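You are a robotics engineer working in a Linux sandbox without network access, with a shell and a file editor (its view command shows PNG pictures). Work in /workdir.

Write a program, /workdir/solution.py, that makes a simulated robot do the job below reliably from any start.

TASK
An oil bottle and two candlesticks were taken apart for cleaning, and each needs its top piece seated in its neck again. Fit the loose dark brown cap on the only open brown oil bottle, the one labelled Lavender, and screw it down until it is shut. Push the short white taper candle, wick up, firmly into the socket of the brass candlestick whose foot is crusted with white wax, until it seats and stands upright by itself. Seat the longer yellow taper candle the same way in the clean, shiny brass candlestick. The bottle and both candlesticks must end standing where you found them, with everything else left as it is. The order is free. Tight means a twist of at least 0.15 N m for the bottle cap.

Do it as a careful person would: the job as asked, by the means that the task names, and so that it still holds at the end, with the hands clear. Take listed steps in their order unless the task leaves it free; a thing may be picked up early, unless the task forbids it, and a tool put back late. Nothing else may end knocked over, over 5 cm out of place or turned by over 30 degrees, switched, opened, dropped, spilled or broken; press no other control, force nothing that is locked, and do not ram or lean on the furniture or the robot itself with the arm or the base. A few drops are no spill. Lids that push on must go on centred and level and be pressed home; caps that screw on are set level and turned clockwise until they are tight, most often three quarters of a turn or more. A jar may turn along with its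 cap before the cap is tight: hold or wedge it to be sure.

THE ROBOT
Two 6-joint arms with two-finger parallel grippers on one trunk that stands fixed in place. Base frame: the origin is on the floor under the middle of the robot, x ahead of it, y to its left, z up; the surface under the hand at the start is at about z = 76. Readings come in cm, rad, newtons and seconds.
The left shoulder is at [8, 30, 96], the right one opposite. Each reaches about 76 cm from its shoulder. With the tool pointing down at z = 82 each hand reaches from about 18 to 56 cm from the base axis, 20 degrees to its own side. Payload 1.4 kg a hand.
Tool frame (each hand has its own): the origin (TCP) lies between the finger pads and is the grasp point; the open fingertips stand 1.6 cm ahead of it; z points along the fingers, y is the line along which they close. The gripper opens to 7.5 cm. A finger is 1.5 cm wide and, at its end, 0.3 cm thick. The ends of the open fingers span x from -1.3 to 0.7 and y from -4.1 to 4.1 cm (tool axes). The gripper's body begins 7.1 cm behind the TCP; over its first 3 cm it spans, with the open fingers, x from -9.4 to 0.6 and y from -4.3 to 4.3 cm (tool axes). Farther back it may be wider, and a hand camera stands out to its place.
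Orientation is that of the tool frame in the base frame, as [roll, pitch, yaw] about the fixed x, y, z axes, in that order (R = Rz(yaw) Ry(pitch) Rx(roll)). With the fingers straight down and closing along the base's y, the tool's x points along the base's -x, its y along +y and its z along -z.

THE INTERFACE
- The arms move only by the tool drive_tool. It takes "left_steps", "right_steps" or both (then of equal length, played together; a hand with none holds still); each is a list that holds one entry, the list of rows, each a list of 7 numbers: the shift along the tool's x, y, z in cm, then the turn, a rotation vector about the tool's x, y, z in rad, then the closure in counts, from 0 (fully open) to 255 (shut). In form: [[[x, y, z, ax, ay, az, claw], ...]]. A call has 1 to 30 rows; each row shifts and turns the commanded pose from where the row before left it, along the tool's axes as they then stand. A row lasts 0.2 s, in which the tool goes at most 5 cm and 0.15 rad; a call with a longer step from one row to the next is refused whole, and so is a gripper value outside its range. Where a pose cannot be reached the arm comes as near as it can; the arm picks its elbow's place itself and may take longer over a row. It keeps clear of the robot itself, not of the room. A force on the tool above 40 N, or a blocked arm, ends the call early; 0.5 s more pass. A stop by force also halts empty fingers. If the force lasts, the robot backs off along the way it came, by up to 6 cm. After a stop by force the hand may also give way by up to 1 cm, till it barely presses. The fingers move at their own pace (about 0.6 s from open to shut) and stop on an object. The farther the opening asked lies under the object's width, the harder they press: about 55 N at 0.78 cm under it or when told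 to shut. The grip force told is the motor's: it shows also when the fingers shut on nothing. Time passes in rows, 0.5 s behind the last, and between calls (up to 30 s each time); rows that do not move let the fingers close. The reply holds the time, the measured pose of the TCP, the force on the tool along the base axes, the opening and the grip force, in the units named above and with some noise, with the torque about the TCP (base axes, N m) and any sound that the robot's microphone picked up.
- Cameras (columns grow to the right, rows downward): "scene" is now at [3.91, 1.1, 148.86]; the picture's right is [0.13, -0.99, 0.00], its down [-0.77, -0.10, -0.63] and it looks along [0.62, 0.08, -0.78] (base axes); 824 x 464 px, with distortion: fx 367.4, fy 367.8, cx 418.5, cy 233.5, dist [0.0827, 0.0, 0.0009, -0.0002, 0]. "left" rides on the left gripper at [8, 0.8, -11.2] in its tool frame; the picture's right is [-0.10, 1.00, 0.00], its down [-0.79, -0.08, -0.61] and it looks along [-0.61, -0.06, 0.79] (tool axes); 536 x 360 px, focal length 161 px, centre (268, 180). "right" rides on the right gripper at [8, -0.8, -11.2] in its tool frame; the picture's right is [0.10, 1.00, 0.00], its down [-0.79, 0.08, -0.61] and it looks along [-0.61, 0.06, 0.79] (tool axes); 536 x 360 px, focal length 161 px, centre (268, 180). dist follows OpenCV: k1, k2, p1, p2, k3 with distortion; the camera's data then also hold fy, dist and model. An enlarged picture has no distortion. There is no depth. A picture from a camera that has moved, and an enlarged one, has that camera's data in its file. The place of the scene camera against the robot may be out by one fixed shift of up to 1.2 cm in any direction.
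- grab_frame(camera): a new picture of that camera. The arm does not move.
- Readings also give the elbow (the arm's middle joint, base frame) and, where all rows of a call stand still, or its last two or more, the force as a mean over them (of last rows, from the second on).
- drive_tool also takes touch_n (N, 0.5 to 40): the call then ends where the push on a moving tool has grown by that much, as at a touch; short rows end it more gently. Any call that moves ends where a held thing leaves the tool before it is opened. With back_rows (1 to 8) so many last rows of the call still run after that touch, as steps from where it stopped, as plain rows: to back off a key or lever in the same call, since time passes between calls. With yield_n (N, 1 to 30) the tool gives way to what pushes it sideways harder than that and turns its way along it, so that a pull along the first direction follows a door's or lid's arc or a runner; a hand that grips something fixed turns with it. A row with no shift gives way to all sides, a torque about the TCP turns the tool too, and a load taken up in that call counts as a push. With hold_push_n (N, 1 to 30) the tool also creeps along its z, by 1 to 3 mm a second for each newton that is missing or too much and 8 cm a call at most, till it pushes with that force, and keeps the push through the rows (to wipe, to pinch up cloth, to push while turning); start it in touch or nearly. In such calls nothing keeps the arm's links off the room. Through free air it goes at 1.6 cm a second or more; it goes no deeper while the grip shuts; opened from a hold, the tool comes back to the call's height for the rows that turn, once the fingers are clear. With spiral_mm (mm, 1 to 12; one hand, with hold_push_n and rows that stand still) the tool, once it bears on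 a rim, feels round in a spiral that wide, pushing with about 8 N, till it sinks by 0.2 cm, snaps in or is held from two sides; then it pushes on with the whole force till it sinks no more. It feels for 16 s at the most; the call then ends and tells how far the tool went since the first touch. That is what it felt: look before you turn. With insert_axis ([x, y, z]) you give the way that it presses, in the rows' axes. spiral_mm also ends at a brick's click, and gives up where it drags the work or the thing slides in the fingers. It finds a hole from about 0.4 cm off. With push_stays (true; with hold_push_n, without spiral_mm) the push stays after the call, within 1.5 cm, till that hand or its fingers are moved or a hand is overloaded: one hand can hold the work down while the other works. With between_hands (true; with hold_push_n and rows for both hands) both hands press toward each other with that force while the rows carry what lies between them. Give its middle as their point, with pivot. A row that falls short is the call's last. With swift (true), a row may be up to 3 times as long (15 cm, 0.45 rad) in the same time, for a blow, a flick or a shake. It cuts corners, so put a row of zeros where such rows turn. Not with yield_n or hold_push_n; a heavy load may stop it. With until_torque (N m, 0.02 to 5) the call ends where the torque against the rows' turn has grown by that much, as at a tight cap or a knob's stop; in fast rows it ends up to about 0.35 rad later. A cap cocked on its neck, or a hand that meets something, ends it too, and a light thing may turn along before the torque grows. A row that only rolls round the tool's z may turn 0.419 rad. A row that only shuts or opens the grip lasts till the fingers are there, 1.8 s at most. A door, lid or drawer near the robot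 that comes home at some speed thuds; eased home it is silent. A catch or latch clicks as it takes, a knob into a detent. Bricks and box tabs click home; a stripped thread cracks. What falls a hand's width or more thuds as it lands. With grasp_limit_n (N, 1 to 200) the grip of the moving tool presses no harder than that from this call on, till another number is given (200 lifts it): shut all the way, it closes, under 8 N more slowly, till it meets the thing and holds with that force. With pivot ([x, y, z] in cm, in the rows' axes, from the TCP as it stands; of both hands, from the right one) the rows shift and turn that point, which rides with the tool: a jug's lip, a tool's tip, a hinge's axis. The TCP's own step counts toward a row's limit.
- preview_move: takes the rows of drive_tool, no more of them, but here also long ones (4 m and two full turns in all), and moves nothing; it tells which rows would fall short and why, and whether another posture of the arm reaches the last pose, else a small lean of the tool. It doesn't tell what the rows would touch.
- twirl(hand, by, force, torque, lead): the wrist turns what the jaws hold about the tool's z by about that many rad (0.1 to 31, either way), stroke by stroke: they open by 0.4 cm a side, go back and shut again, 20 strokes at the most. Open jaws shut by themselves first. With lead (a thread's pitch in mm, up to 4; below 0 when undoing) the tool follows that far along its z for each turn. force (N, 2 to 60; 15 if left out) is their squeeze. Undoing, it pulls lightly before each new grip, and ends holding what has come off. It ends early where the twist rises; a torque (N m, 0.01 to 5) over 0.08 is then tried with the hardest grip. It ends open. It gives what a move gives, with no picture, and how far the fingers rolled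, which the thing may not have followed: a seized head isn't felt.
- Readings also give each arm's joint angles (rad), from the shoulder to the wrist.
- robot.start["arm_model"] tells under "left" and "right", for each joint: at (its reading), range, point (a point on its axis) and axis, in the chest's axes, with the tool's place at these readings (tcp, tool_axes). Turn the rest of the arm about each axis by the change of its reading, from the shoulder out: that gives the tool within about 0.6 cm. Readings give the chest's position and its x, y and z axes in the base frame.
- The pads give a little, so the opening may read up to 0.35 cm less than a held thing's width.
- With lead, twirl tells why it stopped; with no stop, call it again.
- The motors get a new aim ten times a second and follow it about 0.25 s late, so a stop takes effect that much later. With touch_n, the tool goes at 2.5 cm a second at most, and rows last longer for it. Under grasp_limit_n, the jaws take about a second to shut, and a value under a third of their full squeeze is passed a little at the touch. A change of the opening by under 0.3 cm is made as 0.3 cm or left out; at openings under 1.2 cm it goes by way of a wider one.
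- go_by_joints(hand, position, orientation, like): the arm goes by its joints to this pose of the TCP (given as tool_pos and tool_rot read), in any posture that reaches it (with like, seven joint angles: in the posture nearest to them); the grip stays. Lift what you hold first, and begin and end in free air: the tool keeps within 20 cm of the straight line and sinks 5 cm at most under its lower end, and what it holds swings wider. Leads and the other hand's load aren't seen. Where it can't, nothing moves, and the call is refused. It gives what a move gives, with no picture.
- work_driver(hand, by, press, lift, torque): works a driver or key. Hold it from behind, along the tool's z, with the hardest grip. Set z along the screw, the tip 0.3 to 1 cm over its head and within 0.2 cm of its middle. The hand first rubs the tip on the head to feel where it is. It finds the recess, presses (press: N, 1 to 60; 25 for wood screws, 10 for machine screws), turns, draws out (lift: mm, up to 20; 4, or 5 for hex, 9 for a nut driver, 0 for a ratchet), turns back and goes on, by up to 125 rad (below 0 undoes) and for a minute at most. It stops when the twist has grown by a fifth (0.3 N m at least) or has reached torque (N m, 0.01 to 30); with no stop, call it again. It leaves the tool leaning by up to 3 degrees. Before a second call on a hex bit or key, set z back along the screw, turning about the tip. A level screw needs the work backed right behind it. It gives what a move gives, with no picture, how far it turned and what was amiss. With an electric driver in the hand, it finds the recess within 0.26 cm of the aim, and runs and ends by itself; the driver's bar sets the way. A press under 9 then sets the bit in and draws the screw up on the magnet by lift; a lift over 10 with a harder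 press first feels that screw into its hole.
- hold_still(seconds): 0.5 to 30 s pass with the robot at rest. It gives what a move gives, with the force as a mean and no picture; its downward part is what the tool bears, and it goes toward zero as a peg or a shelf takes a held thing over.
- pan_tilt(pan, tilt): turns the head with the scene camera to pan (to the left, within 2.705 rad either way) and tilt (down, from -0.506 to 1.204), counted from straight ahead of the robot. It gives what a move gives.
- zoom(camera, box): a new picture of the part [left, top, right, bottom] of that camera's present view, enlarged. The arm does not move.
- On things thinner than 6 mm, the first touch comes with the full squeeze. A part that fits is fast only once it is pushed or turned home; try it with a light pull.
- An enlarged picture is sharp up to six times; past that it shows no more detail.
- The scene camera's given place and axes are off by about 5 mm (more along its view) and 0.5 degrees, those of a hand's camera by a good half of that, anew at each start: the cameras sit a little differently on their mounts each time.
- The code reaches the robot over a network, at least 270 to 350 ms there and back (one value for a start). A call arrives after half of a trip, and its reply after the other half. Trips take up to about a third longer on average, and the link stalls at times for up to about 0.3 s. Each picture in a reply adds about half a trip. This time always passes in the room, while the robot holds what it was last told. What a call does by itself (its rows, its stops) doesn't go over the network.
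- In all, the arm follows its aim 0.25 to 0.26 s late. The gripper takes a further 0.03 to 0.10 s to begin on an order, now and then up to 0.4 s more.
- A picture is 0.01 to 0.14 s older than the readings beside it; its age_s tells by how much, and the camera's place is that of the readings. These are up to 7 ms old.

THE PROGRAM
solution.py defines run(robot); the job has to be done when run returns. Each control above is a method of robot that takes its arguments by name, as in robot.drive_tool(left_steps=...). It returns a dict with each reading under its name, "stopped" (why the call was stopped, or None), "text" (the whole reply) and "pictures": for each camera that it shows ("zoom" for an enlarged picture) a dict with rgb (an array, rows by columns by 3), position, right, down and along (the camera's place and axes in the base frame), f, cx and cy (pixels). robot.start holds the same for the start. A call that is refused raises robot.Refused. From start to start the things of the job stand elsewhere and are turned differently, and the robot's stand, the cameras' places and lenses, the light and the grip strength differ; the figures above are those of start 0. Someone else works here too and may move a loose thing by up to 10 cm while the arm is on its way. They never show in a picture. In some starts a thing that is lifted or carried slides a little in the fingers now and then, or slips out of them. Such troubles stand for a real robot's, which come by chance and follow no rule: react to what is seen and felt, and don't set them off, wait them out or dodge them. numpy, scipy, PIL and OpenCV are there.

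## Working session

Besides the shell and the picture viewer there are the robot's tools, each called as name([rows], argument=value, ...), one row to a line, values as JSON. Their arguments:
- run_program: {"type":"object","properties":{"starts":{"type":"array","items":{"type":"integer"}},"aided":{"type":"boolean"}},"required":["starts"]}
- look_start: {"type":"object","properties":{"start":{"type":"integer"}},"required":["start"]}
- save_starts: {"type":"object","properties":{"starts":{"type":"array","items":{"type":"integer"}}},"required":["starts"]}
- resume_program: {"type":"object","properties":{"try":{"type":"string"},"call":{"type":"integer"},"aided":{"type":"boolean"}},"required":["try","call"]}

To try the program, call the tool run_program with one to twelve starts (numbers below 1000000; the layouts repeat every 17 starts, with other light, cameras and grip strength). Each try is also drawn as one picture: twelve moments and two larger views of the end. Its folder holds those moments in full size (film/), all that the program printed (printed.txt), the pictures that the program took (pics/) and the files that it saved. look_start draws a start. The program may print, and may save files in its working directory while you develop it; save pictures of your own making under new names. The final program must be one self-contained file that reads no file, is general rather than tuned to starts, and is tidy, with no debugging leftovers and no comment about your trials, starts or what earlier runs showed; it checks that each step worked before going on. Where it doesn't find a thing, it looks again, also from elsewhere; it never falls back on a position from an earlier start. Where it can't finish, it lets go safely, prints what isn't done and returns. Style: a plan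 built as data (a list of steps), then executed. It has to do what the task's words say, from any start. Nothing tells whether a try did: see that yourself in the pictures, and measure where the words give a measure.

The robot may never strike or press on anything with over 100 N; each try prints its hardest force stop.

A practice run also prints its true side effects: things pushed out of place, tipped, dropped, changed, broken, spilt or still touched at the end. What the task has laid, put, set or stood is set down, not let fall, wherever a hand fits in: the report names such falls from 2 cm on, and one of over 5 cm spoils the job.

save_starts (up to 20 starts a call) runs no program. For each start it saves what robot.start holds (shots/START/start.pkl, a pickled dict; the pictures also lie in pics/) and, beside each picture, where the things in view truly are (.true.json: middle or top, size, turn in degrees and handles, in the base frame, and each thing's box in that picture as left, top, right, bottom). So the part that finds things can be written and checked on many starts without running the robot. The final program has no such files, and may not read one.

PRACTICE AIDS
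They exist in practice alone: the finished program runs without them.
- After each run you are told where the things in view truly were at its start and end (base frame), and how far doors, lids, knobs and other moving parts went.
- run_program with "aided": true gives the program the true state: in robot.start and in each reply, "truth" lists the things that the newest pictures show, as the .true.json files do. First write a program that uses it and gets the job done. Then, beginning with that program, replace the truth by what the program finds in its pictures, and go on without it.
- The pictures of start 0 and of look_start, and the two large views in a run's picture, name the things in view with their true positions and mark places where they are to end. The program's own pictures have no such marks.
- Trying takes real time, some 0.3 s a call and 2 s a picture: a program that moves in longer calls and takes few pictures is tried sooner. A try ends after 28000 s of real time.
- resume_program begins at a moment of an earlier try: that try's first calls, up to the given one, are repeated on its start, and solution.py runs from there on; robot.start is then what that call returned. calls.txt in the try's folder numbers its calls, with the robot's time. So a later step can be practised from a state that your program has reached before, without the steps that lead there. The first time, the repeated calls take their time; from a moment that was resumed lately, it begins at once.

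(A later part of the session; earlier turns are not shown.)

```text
                                                                                                                                                                                                                                                                                                                                                                                                                                                                                                                                                                                                                                                                                                                                                                                                                                                                                                                                                                                                                                                                                                                                                                                                                                                                                                                                                                                                                                                                                                                                                                                                                                                                                                                                                                                                                                                                                                                                                                                                                                                                                                                                                                                                                                                                                                                                                                                                                           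                                                                                                                                                                       .

start 308: the program ran to its end; ended at 441 s after 213 calls; force stops 0; side effects: none; picture: runs/041_start308/film.png
truly, at the start (base frame, cm): lavender oil bottle middle [51.3, 5.2, 80.0], turned 54.0 degrees; white taper candle middle [45.7, 30.0, 77.0], turned -90.0 degrees; waxy candlestick socket top [61.0, 22.0, 89.6], turned -89.0 degrees; yellow taper candle middle [43.5, -21.0, 77.0], turned -90.0 degrees; brass candlestick socket top [61.0, -13.0, 89.6], turned -97.0 degrees; bottle cap middle [44.0, 13.0, 77.1], turned -90.0 degrees; waxy candlestick middle [61.0, 22.0, 83.9], turned -90.0 degrees; brass candlestick middle [61.0, -13.0, 83.9], turned -90.0 degrees; trust card middle [67.0, -37.6, 76.9], its own corners [[59.8, -32.9, 76.8], [60.0, -42.5, 76.8], [74.2, -42.3, 76.9], [74.0, -32.6, 76.9]], 100% lying open; shelter card middle [66.4, 46.1, 76.2], its own corners [[59.0, 50.5, 76.1], [59.6, 40.8, 76.1], [73.8, 41.7, 76.1], [73.2, 51.4, 76.1]], 100% lying open; purple stone middle [67.5, 46.0, 77.0], turned 145.0 degrees; marbled listen card middle [67.5, -51.5, 76.1], its own corners [[59.9, -47.4, 76.0], [60.9, -57.1, 76.0], [75.1, -55.6, 76.0], [74.1, -45.9, 76.0]], 100% lying open; marbled begin card middle [66.4, 0.9, 76.1], its own corners [[60.5, 7.1, 76.0], [58.4, -2.4, 76.0], [72.3, -5.4, 76.0], [74.3, 4.1, 76.1]], 100% lying open; renewal card middle [66.9, 59.9, 76.2], its own corners [[60.2, 65.3, 76.1], [59.5, 55.6, 76.1], [73.6, 54.5, 76.1], [74.4, 64.2, 76.1]], 100% lying open; marbled breathe card middle [69.4, 2.3, 76.0], its own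 corners [[61.7, 6.1, 76.0], [63.1, -3.5, 76.0], [77.1, -1.5, 76.0], [75.7, 8.1, 76.0]], 100% lying open; pink stone middle [68.0, 60.0, 77.0], turned -74.0 degrees
truly, at the end (base frame, cm): lavender oil bottle middle [50.7, 5.3, 80.0], turned 52.0 degrees; white taper candle middle [61.0, 22.0, 93.8], turned 89.0 degrees; waxy candlestick socket top [61.0, 22.0, 89.6], turned -88.0 degrees; yellow taper candle middle [60.8, -13.0, 96.1], turned 107.0 degrees; brass candlestick socket top [60.8, -13.0, 89.6], turned -97.0 degrees
truly, parts that move: lighter trigger slides from 0 (shut) to 9 (open) mm: -0 at the start, -0 to -0 on the way, -0 at the end
                                                                                                                                                                                                                                                                                                                                                                                                                                                                                                                                                                                                                                                                                                                                                                                                                                                                                                                                                                                                                                                                                                                                                                                                                                                                                                                                                                                                                                                                                                                                                                                                                                                                                                                                                                                             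                                                                                                                                                                                                                                                                                                                                                                                                                                                                                                                                                                                                                                                                                                                                                                                                     .

start 309: the program ran to its end; ended at 440 s after 208 calls; force stops 0; side effects: none; picture: runs/041_start309/film.png
truly, at the start (base frame, cm): lavender oil bottle middle [46.9, 9.0, 80.0], turned 117.0 degrees; white taper candle middle [40.7, 30.0, 77.0], turned -90.0 degrees; waxy candlestick socket top [56.0, 22.0, 89.6], turned -89.0 degrees; yellow taper candle middle [38.5, -21.0, 77.0], turned -90.0 degrees; brass candlestick socket top [56.0, -13.0, 89.6], turned -97.0 degrees; waxy candlestick middle [56.0, 22.0, 83.9], turned -90.0 degrees; bottle cap middle [39.0, 13.0, 77.1], turned -90.0 degrees; brass candlestick middle [56.0, -13.0, 83.9], turned -90.0 degrees; trust card middle [62.0, -37.6, 76.9], its own corners [[54.8, -32.9, 76.8], [55.0, -42.5, 76.8], [69.2, -42.3, 76.9], [69.0, -32.6, 76.9]], 100% lying open; moss card middle [62.0, -37.5, 76.8], its own corners [[54.8, -32.8, 76.8], [55.0, -42.5, 76.8], [69.2, -42.2, 76.8], [69.0, -32.5, 76.8]], 100%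 lying open; shelter card middle [61.4, 46.1, 76.2], its own corners [[54.0, 50.5, 76.1], [54.6, 40.8, 76.1], [68.8, 41.7, 76.1], [68.2, 51.4, 76.1]], 100% lying open; purple stone middle [62.5, 46.0, 77.0], turned 145.0 degrees; marbled listen card middle [62.5, -51.5, 76.1], its own corners [[54.9, -47.4, 76.0], [55.9, -57.1, 76.0], [70.1, -55.6, 76.0], [69.1, -45.9, 76.0]], 100% lying open; lighter trigger middle [75.4, -33.4, 76.9], slid to -0.0 (shut 0.0, open 0.9); candle lighter middle [75.7, -36.2, 76.9], turned -90.0 degrees; marbled begin card middle [61.4, 0.9, 76.1], its own corners [[55.5, 7.1, 76.0], [53.4, -2.4, 76.0], [67.3, -5.4, 76.0], [69.3, 4.1, 76.1]], 100% lying open
truly, at the end (base frame, cm): lavender oil bottle middle [46.6, 9.5, 80.0], turned 114.0 degrees; white taper candle middle [56.1, 22.0, 93.8], turned 77.0 degrees; waxy candlestick socket top [56.0, 22.0, 89.6], turned -89.0 degrees; yellow taper candle middle [56.0, -13.0, 96.1], turned 105.0 degrees; brass candlestick socket top [56.0, -13.0, 89.6], turned -97.0 degrees; renewal card middle [61.9, 59.9, 76.2], its own corners [[55.2, 65.3, 76.1], [54.5, 55.6, 76.1], [68.6, 54.5, 76.1], [69.4, 64.2, 76.1]], 100% lying open; shelter card middle [61.4, 46.1, 76.2], its own corners [[54.0, 50.5, 76.1], [54.6, 40.8, 76.1], [68.8, 41.7, 76.1], [68.2, 51.4, 76.1]], 100% lying open; rain card middle [61.5, 45.9, 76.1], its own corners [[54.1, 50.3, 76.1], [54.7, 40.6, 76.1], [68.9, 41.6, 76.1], [68.2, 51.3, 76.1]], 100% lying open; purple stone middle [62.5, 46.0, 77.0], turned 145.0 degrees; pink stone middle [63.0, 60.0, 77.0], turned -74.0 degrees; marbled listen card middle [62.5, -51.5, 76.1], its own corners [[54.9, -47.4, 76.0], [55.9, -57.1, 76.0], [70.1, -55.6, 76.0], [69.1, -45.9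, 76.0]], 100% lying open; trust card middle [62.0, -37.6, 76.9], its own corners [[54.8, -32.9, 76.8], [55.0, -42.5, 76.8], [69.2, -42.3, 76.9], [69.0, -32.6, 76.9]], 100% lying open; moss card middle [62.0, -37.5, 76.8], its own corners [[54.8, -32.8, 76.8], [55.0, -42.5, 76.8], [69.2, -42.2, 76.8], [69.0, -32.5, 76.8]], 100% lying open; breeze card middle [62.0, -37.5, 76.8], its own corners [[54.7, -32.9, 76.7], [55.0, -42.5, 76.7], [69.2, -42.1, 76.7], [68.9, -32.5, 76.7]], 100% lying open; orchard card middle [62.0, -37.5, 76.7], its own corners [[54.8, -32.8, 76.7], [55.0, -42.5, 76.7], [69.2, -42.2, 76.7], [69.0, -32.5, 76.7]], 100% lying open; gate card middle [62.0, -37.5, 76.7], its own corners [[54.9, -32.8, 76.6], [55.0, -42.4, 76.6], [69.2, -42.2, 76.6], [69.1, -32.5, 76.6]], 100% lying open
truly, parts that move: lighter trigger slides from 0 (shut) to 9 (open) mm: -0 at the start, -0 to -0 on the way, -0 at the end
                                                                                                                                                                                                                                                                                                                                                                                                                                                                                                                                                                                                                                                                                                                                                                                                                                                                                                                                                                                                                                                                                                                                                                                                                                                                                                                                                                                                                                                                                                              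                                                                                                                                                                                                                                                                                                                                                                                                                                                                                                                                                                                                                                                                                                                                                                                                                                                                                                                                                                                                                                                                                    .

start 310: the program ran to its end; ended at 443 s after 209 calls; force stops 0; side effects: none; picture: runs/041_start310/film.png
truly, at the start (base frame, cm): lavender oil bottle middle [42.8, 1.6, 80.0], turned -8.0 degrees; white taper candle middle [40.7, 30.0, 77.0], turned -90.0 degrees; waxy candlestick socket top [56.0, 22.0, 89.6], turned -89.0 degrees; yellow taper candle middle [38.5, -21.0, 77.0], turned -90.0 degrees; brass candlestick socket top [56.0, -13.0, 89.6], turned -97.0 degrees; waxy candlestick middle [56.0, 22.0, 83.9], turned -90.0 degrees; bottle cap middle [39.0, 13.0, 77.1], turned -90.0 degrees; brass candlestick middle [56.0, -13.0, 83.9], turned -90.0 degrees; trust card middle [62.0, -37.6, 76.9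], its own corners [[54.8, -32.9, 76.8], [55.0, -42.5, 76.8], [69.2, -42.3, 76.9], [69.0, -32.6, 76.9]], 100% lying open; moss card middle [62.0, -37.5, 76.8], its own corners [[54.8, -32.8, 76.8], [55.0, -42.5, 76.8], [69.2, -42.2, 76.8], [69.0, -32.5, 76.8]], 100% lying open; shelter card middle [61.4, 46.1, 76.2], its own corners [[54.0, 50.5, 76.1], [54.6, 40.8, 76.1], [68.8, 41.7, 76.1], [68.2, 51.4, 76.1]], 100% lying open; marbled listen card middle [62.5, -51.5, 76.1], its own corners [[54.9, -47.4, 76.0], [55.9, -57.1, 76.0], [70.1, -55.6, 76.0], [69.1, -45.9, 76.0]], 100% lying open; lighter trigger middle [75.4, -33.4, 76.9], slid to -0.0 (shut 0.0, open 0.9); marbled begin card middle [61.4, 0.9, 76.1], its own corners [[55.5, 7.1, 76.0], [53.4, -2.4, 76.0], [67.3, -5.4, 76.0], [69.3, 4.1, 76.1]], 100% lying open; candle lighter middle [75.7, -36.2, 76.9], turned -90.0 degrees; marbled breathe card middle [64.4, 2.3, 76.0], its own corners [[56.7, 6.1, 76.0], [58.1, -3.5, 76.0], [72.1, -1.5, 76.0], [70.7, 8.1, 76.0]], 100% lying open
truly, at the end (base frame, cm): lavender oil bottle middle [42.8, 2.0, 80.0], turned -8.0 degrees; white taper candle middle [56.0, 22.0, 93.8], turned 85.0 degrees; waxy candlestick socket top [56.0, 22.0, 89.6], turned -89.0 degrees; yellow taper candle middle [56.0, -13.0, 96.1], turned 117.0 degrees; brass candlestick socket top [56.0, -13.0, 89.6], turned -97.0 degrees; renewal card middle [61.9, 59.9, 76.2], its own corners [[55.2, 65.3, 76.1], [54.5, 55.6, 76.1], [68.6, 54.5, 76.1], [69.4, 64.2, 76.1]], 100% lying open; shelter card middle [61.4, 46.1, 76.2], its own corners [[54.0, 50.5, 76.1], [54.6, 40.8, 76.1], [68.8, 41.7, 76.1], [68.2, 51.4, 76.1]], 100% lying open; rain card middle [61.5, 45.9, 76.1], its own corners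 [[54.1, 50.3, 76.1], [54.7, 40.6, 76.1], [68.9, 41.6, 76.1], [68.2, 51.3, 76.1]], 100% lying open; pink stone middle [63.0, 60.0, 77.0], turned -74.0 degrees; marbled listen card middle [62.5, -51.5, 76.1], its own corners [[54.9, -47.4, 76.0], [55.9, -57.1, 76.0], [70.1, -55.6, 76.0], [69.1, -45.9, 76.0]], 100% lying open; purple stone middle [62.5, 46.0, 77.0], turned 145.0 degrees
truly, parts that move: lighter trigger slides from 0 (shut) to 9 (open) mm: -0 at the start, -0 to -0 on the way, -0 at the end
                                                                                                                                                                                                                                                                                                                                                                                                                                                                                                                                                                                                                                                                                                                                                                                                                                                                                                                                                                                                                                                                                                                                                                                                                                                                                                                                                                                                                                                                                                                                                                                                                                                                                                                                                                                                                                                                                                                                                           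                                                                                                                                                                                                                                                                                                                                                                                                                                                                                                                                                                                                                                       .
```

```bash
cd /workdir && ./sum.sh 041
```

```text
== 041_start244
hook 1.23; h 6.89; tw -0.01; tw 0.07; tw 0.14/0.31/0.58; h 6.53; h 6.56; hook 1.26; seated t0; hook 1.46; seated t1; <check_candle> All done.; <check_candle> calls 207 pics 50
low: {}
== 041_start300
hook 1.24; h 6.89; tw -0.01; tw 0.04; tw 0.18/0.26/0.58; h 6.55; h 6.51; hook 1.38; seated t0; <turn_candle> the yellow candle is not seen where it was; hook 1.19; seated t1; <check_candle> All done.; <check_candle> calls 220 pics 56
low: {'screw_/oilbott': 0.45, 'put_ba/oilbott': 0.45, 'turn_c/yelcand': 0.06}
== 041_start301
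hook 1.15; h 7.19; tw -0.00; tw 0.01; tw 0.06/0.23/0.36; h 6.52; h 6.56; hook 1.18; seated t1; hook 1.46; seated t2; <check_candle> All done.; <check_candle> calls 208 pics 50
low: {}
== 041_start302
hook 1.30; h 6.80; tw 0.02; tw 0.02; tw 0.09/0.20/0.52; h 6.53; h 6.56; <turn_candle> the white candle is not seen where it was; <seat_candle> ! 150 row 13: left the tool [51.86 26.89 89.8 ] [ 26.75 -54.72  98.32]; <seat_candle> ; hook 1.37; seated t0; hook 1.18; seated t1; <check_candle> All done.; <check_candle> calls 244 pics 67
low: {'turn_c/whicand': 0.0}
== 041_start303
hook 1.29; h 7.07; tw 0.01; tw 0.04; tw 0.13/0.21/0.39; h 6.52; h 6.55; <turn_candle> the white candle is not seen where it was; hook 1.27; seated t1; hook 1.24; seated t1; <check_candle> All done.; <check_candle> calls 222 pics 58
low: {'turn_c/whicand': 0.05}
== 041_start304
hook 1.07; h 7.09; tw 0.02; tw 0.06; tw 0.07/0.18/0.43; h 6.55; h 6.48; hook 1.35; seated t0; hook 0.92; seated t3; <check_candle> All done.; <check_candle> calls 209 pics 50
low: {}
== 041_start305
<search> ! 23 row 6: left the tool [51.88  5.42 86.49] [ 26.18 -54.55  98.04]; <search> ; hook 0.69; h 7.11; tw 0.07; tw 0.06; tw 0.10/0.20/0.42; h 6.53; h 6.55; <turn_candle> the white candle is not seen where it was; hook 0.91; seated t2; hook 1.29; seated t1; <check_candle> All done.; <check_candle> calls 245 pics 68
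low: {'turn_c/whicand': 0.3}
== 041_start306
hook 1.37; h 6.85; tw 0.00; tw 0.02; tw 0.19/0.27/0.52; h 6.52; h 6.53; hook 1.06; seated t0; <turn_candle> the yellow candle is not seen where it was; hook 1.25; seated t0; <check_candle> All done.; <check_candle> calls 207 pics 54
low: {'turn_c/yelcand': 0.12}
== 041_start307
hook 1.37; h 6.85; tw 0.04; tw 0.04; tw 0.05/0.21/0.44; h 6.49; h 6.54; <turn_candle> ! 132 row 5: left the tool [50.87 30.1  80.44] [ 26.63 -54.54  98.27]; <turn_candle> ; <turn_candle> ! slipped white candle [51.3  27.82 80.4 ]; <turn_candle> the white candle has slipped from the fingers; hook 1.45; seated t0; hook 1.35; seated t1; <check_candle> All done.; <check_candle> calls 242 pics 66
low: {'seat_c/yelcand': 0.46}
== 041_start308
hook 0.95; h 6.85; tw 0.06; tw 0.04; tw 0.12/0.29/0.59; h 6.51; h 6.57; hook 1.27; seated t2; hook 1.17; seated t2; <check_candle> All done.; <check_candle> calls 213 pics 50
low: {'seat_c/yelcand': 0.49}
== 041_start309
hook 1.39; h 6.87; tw 0.08; tw 0.06; tw 0.17/0.28/0.71; h 6.53; h 6.56; hook 1.06; seated t0; hook 1.35; seated t2; <check_candle> All done.; <check_candle> calls 208 pics 50
low: {}
== 041_start310
hook 1.06; h 6.94; tw 0.07; tw 0.02; tw 0.07/0.14/0.40; h 6.56; h 6.55; hook 1.28; seated t0; hook 1.05; seated t1; <check_candle> All done.; <check_candle> calls 209 pics 50
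low: {}
```

```bash
cd /workdir && ls && cat build.sh && wc -l p1_motion.py p2_vision.py p3_job.py && cat p1_motion.py
```

```text
__pycache__
a.py
aid.py
bias.py
build.sh
camerr.py
colstat.pkl
colstat.py
dev.json
dry.py
dry_a.txt
dry_b.txt
e.py
ed.py
gains.py
kin.py
lib.py
lib0.py
log.py
montage.py
old
p1_motion.py
p2_vision.py
p3_job.py
pics
reval.pkl
reval.py
reval2.py
runs
shots
show.sh
solution.py
st.py
start0
sum.sh
t.py
t1.py
t2.py
t3.py
t4.py
t5.py
t6.py
t7.py
t8.py
v.py
view
views1.py
wickstat.py
x.py
#!/bin/bash
cd /workdir
if [ "$1" = final ]; then cat p1_motion.py p2_vision.py p3_job.py > solution.py; else cat p1_motion.py p2_vision.py p3_job.py log.py > solution.py; fi
python3 -m py_compile solution.py
  269 p1_motion.py
  492 p2_vision.py
  650 p3_job.py
 1411 total
"""Caps the lavender oil bottle and seats the two taper candles.

Lengths are in cm, angles in rad and forces in N, in the robot's base frame.
"""
from collections import namedtuple
from contextlib import suppress
from copy import copy
from functools import partial
from itertools import product

import cv2
import numpy as np
from scipy.spatial.transform import Rotation

TABLE = 76.0
UP = np.array([0.0, 0.0, 1.0])
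rad = np.radians


class Trouble(Exception):
    """A step did not work out; the message says what was seen or felt."""


def unit(v):
    v = np.asarray(v, float)
    return v / np.linalg.norm(v, axis=-1, keepdims=True)


def turned(vector):
    """The rotation matrix of a rotation vector."""
    return Rotation.from_rotvec(vector).as_matrix()


def turn_of(matrix):
    """The rotation vector of a rotation matrix."""
    return Rotation.from_matrix(matrix).as_rotvec()


def level(angle):
    """The horizontal unit vector with this heading."""
    return np.array([np.cos(angle), np.sin(angle), 0.0])


def heading_of(v):
    return np.arctan2(v[1], v[0])


def wrapped(angle):
    return (angle + np.pi) % (2 * np.pi) - np.pi


def at_height(p, z):
    return np.array([p[0], p[1], z], float)


def attitude(heading, pitch):
    """Tool axes with the fingers pitched down, closing level, and the camera underneath."""
    z = np.cos(pitch) * level(heading) - np.sin(pitch) * UP
    y = level(heading + np.pi / 2)
    return np.c_[np.cross(y, z), y, z]


# ---------------------------------------------------------------- the arms

UPPER_ARM, FOREARM, WRIST_LINK = 26.40, 25.23, 7.39
ELBOW_BEND = 0.240
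TCP_FROM_WRIST = np.array([4.37, 0.0, 16.64])
JOINT_LOW = np.array([-2.58, -1.535, 0.28, -1.535, 0.035, -2.059])
JOINT_HIGH = np.array([2.58, 2.059, 3.054, 1.535, 3.106, 2.059])
STIFFNESS = np.array([80.0, 80.0, 80.0, 10.0, 10.0, 10.0])       # N m per rad
FRICTION_LAG = np.array([5.0, 13.0, 7.0, 5.0, 5.0, 6.0]) * 1e-3  # rad
FULL_OPENING = 7.5


class Arm:
    """One arm: its kinematics, its readings, and moves that make up for joint friction."""

    def __init__(self, body, side):
        self.body, self.side = body, side
        self.sign = 1 if side == "left" else -1
        self.base = np.array([6.0, 30.0 * self.sign, 96.0])
        self.read(body.robot.start)
        self.start_afresh()
        self.claw = 0.0
        self.lag = np.array([-FRICTION_LAG, FRICTION_LAG])

    def read(self, reply):
        self.p = np.array(reply[self.side + "_tool_pos"], float)
        self.R = Rotation.from_euler("xyz", reply[self.side + "_tool_rot"]).as_matrix()
        self.force = np.array(reply[self.side + "_force"], float)
        self.torque = np.array(reply[self.side + "_torque"], float)
        self.opening = reply[self.side + "_gripper_width"]
        self.q = self.joints(self.p, self.R)

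    def start_afresh(self):
        """At the start and after any stop, the arm aims where it stands."""
        self.command, self.goal, self.way = (self.p, self.R), self.q, np.zeros(6)

    def joints(self, p, R):
        """Joint angles for a tool pose; the elbow's is out of range if that is too far."""
        wrist = p - R @ TCP_FROM_WRIST - self.base
        yaw = heading_of(wrist)
        out, side, z = level(yaw), level(yaw + np.pi / 2), R[:, 2]
        link = unit(z - (z @ side) * side)
        x0 = np.cross(side, link)
        roll = np.arctan2(R[:, 0] @ np.cross(z, x0), R[:, 0] @ x0)
        end = wrist - WRIST_LINK * link
        r, h = end @ out - 2.0, end[2]
        cosine = (r * r + h * h - UPPER_ARM ** 2 - FOREARM ** 2) / (2 * UPPER_ARM * FOREARM)
        bend = np.arccos(max(cosine, -1)) if cosine < 1 else -np.arccosh(cosine)
        rise = np.arctan2(h, r) + np.arctan2(FOREARM * np.sin(bend),
                                             UPPER_ARM + FOREARM * np.cos(bend))
        pitch = np.arctan2(-link[2], link @ out)
        return np.array([-self.sign * yaw, np.pi / 2 - rise, bend + ELBOW_BEND,
                         pitch + rise - bend - ELBOW_BEND,
                         np.pi / 2 + self.sign * np.arcsin(np.clip(z @ side, -1, 1)),
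                         -self.sign * roll])

    def chain(self, q):
        """Elbow, end of the forearm, wrist and tool axes at these joint angles."""
        yaw = -self.sign * q[0]
        out, side = level(yaw), level(yaw + np.pi / 2)
        rise = np.pi / 2 - q[1]
        upper, fore, link = (np.cos(a) * out + np.sin(a) * UP for a in
                             (rise, rise - q[2] + ELBOW_BEND, rise - q[2] - q[3]))
        elbow = self.base + 2.0 * out + UPPER_ARM * upper
        end = elbow + FOREARM * fore
        swing, roll = self.sign * (q[4] - np.pi / 2), -self.sign * q[5]
        z = np.cos(swing) * link + np.sin(swing) * side
        x0 = np.cross(side, link)
        x = np.cos(roll) * x0 + np.sin(roll) * np.cross(z, x0)
        return elbow, end, end + WRIST_LINK * link, np.c_[x, np.cross(z, x), z]

    def pose(self, q):
        _, _, wrist, R = self.chain(q)
        return wrist + R @ TCP_FROM_WRIST, R

    def jacobian(self, q):
        """Shift (m) and turn of the tool for each joint's turn."""
        p, R = self.pose(q)
        moved = [self.pose(q + step) for step in np.eye(6) * 1e-5]
        return np.array([np.r_[(p2 - p) / 100, turn_of(R2 @ R.T)] for p2, R2 in moved]).T / 1e-5

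    @staticmethod
    def leeway(q):
        """How far the joints are from their nearest limit."""
        return min(np.min(q - JOINT_LOW), np.min(JOINT_HIGH - q))

    def reachable(self, q):
        """These joint angles, eased back within their limits if they are just beyond."""
        if self.leeway(q) < -0.15:
            raise Trouble(f"the {self.side} arm does not reach {np.round(self.pose(q)[0], 1)}")
        return np.clip(q, JOINT_LOW + 0.02, JOINT_HIGH - 0.02)

    def send(self, commands, **options):
        """Plays joint commands, a row each; tells why it was stopped, if it was."""
        rows = []
        p, R = self.command
        for q in commands:
            p2, R2 = self.pose(np.clip(q, JOINT_LOW + 0.005, JOINT_HIGH - 0.005))
            turn = turn_of(R.T @ R2)
            n = int(max(np.linalg.norm(p2 - p) / 4.9, np.linalg.norm(turn) / 0.148)) + 1
            for k in range(n):
                shift = (R @ turned(turn * k / n)).T @ (p2 - p) / n
                rows.append([float(v) for v in (*shift, *turn / n, self.claw)])
            p, R = p2, R2
        self.command = (p, R)
        for first in range(0, len(rows), 30):
            steps = {self.side + "_steps": [rows[first:first + 30]]}
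            reply = self.body.call("drive_tool", **steps, **options)
            if reply["stopped"]:
                return reply["stopped"]
        return None

    def lead(self):
        """What has to be added to the joint angles to overcome friction."""
        return self.lag.mean(0) + self.way * (self.lag[1] - self.lag[0]) / 2

    def commands(self, path, last):
        """The commands that take the joints along a path against their friction."""
        commands = []
        for q in path:
            moving = np.abs(q - last) > 4e-4
            self.way = np.where(moving, np.sign(q - last), self.way)
            last = np.where(moving, q, last)
            commands.append(q + self.lead())
        self.goal = path[-1]
        return commands

    def follow(self, path, free=True):
        """Goes along joint angles. Moves in free air also teach each joint's lag."""
        path = [self.reachable(q) for q in path]
        stopped = self.send(self.commands(path, self.q if free else self.goal))
        if stopped:
            raise Trouble(f"the {self.side} arm was stopped: {stopped}")
        if free and self.p[2] > TABLE + 3:
            miss = np.clip(self.goal - self.q, -0.02, 0.02)
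            for row, way in enumerate((-1, 1)):
                self.lag[row] += np.where(self.way == way, 0.4 * miss, 0)

    def press(self, force, point):
        """Bears on a point with this force for a moment, by aiming each joint beyond its place."""
        wrench = np.r_[force, np.cross(point - self.p, force) / 100]
        beyond = self.jacobian(self.q).T @ wrench / STIFFNESS
        q = self.q
        self.send([q + share * beyond for share in
                   np.r_[np.linspace(0.1, 1, 7), 1, 1, 1, np.linspace(0.8, 0, 5)]])
        self.goal, self.way = q, np.zeros(6)

    def eased(self, q0, q1, speed):
        """Shares of the way between two postures, one a row, slow at both ends."""
        (p0, R0), (p1, R1) = self.pose(q0), self.pose(q1)
        length = max(np.linalg.norm(p1 - p0), 25 * np.linalg.norm(turn_of(R1 @ R0.T)),
                     25 * np.abs(q1 - q0).max())
        n = int(length / (0.2 * speed) + min(length, 2.0)) + 1
        t = np.arange(1, n + 1) / n
        return t - 0.6 * np.sin(2 * np.pi * t) / (2 * np.pi)

    def swing_path(self, q0, q1, speed=12.0):
        return [q0 + s * (q1 - q0) for s in self.eased(q0, q1, speed)]

    def line_path(self, q0, p1, R1, speed=8.0):
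        p0, R0 = self.pose(q0)
        turn = turn_of(R1 @ R0.T)
        return [self.joints(p0 + s * (p1 - p0), turned(s * turn) @ R0)
                for s in self.eased(q0, self.joints(p1, R1), speed)]

    def aim(self):
        return self.pose(self.goal)

    def line(self, p, R=None, speed=8.0, free=True):
        """Takes the TCP straight to p."""
        R = self.aim()[1] if R is None else R
        self.follow(self.line_path(self.q if free else self.goal, p, R, speed), free)

    def settle(self, within=0.1, tries=3):
        """Creeps up on the present goal until the readings agree with it."""
        for _ in range(tries):
            if np.linalg.norm(self.p - self.aim()[0]) < within:
                return
            self.follow([self.goal] * 2)

    def fingers(self, opening, force=200):
        """Sets the opening; zero shuts the fingers with the given force."""
        self.claw = 255 * max(0.0, 1 - opening / FULL_OPENING)
        self.send([self.joints(*self.command)], grasp_limit_n=force)
        return self.opening


class Body:
    """The robot, with both arms' readings kept up to date."""

    def __init__(self, robot):
        self.robot, self.reply = robot, robot.start
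        self.left, self.right = Arm(self, "left"), Arm(self, "right")

    def call(self, control, **arguments):
        try:
            reply = getattr(self.robot, control)(**arguments)
        except self.robot.Refused as refusal:
            raise Trouble(f"the robot refused {control}: {refusal}") from None
        if "left_tool_pos" in reply:
            self.reply = reply
            for arm in (self.left, self.right):
                arm.read(reply)
                if reply["stopped"]:
                    arm.start_afresh()
        return reply
```

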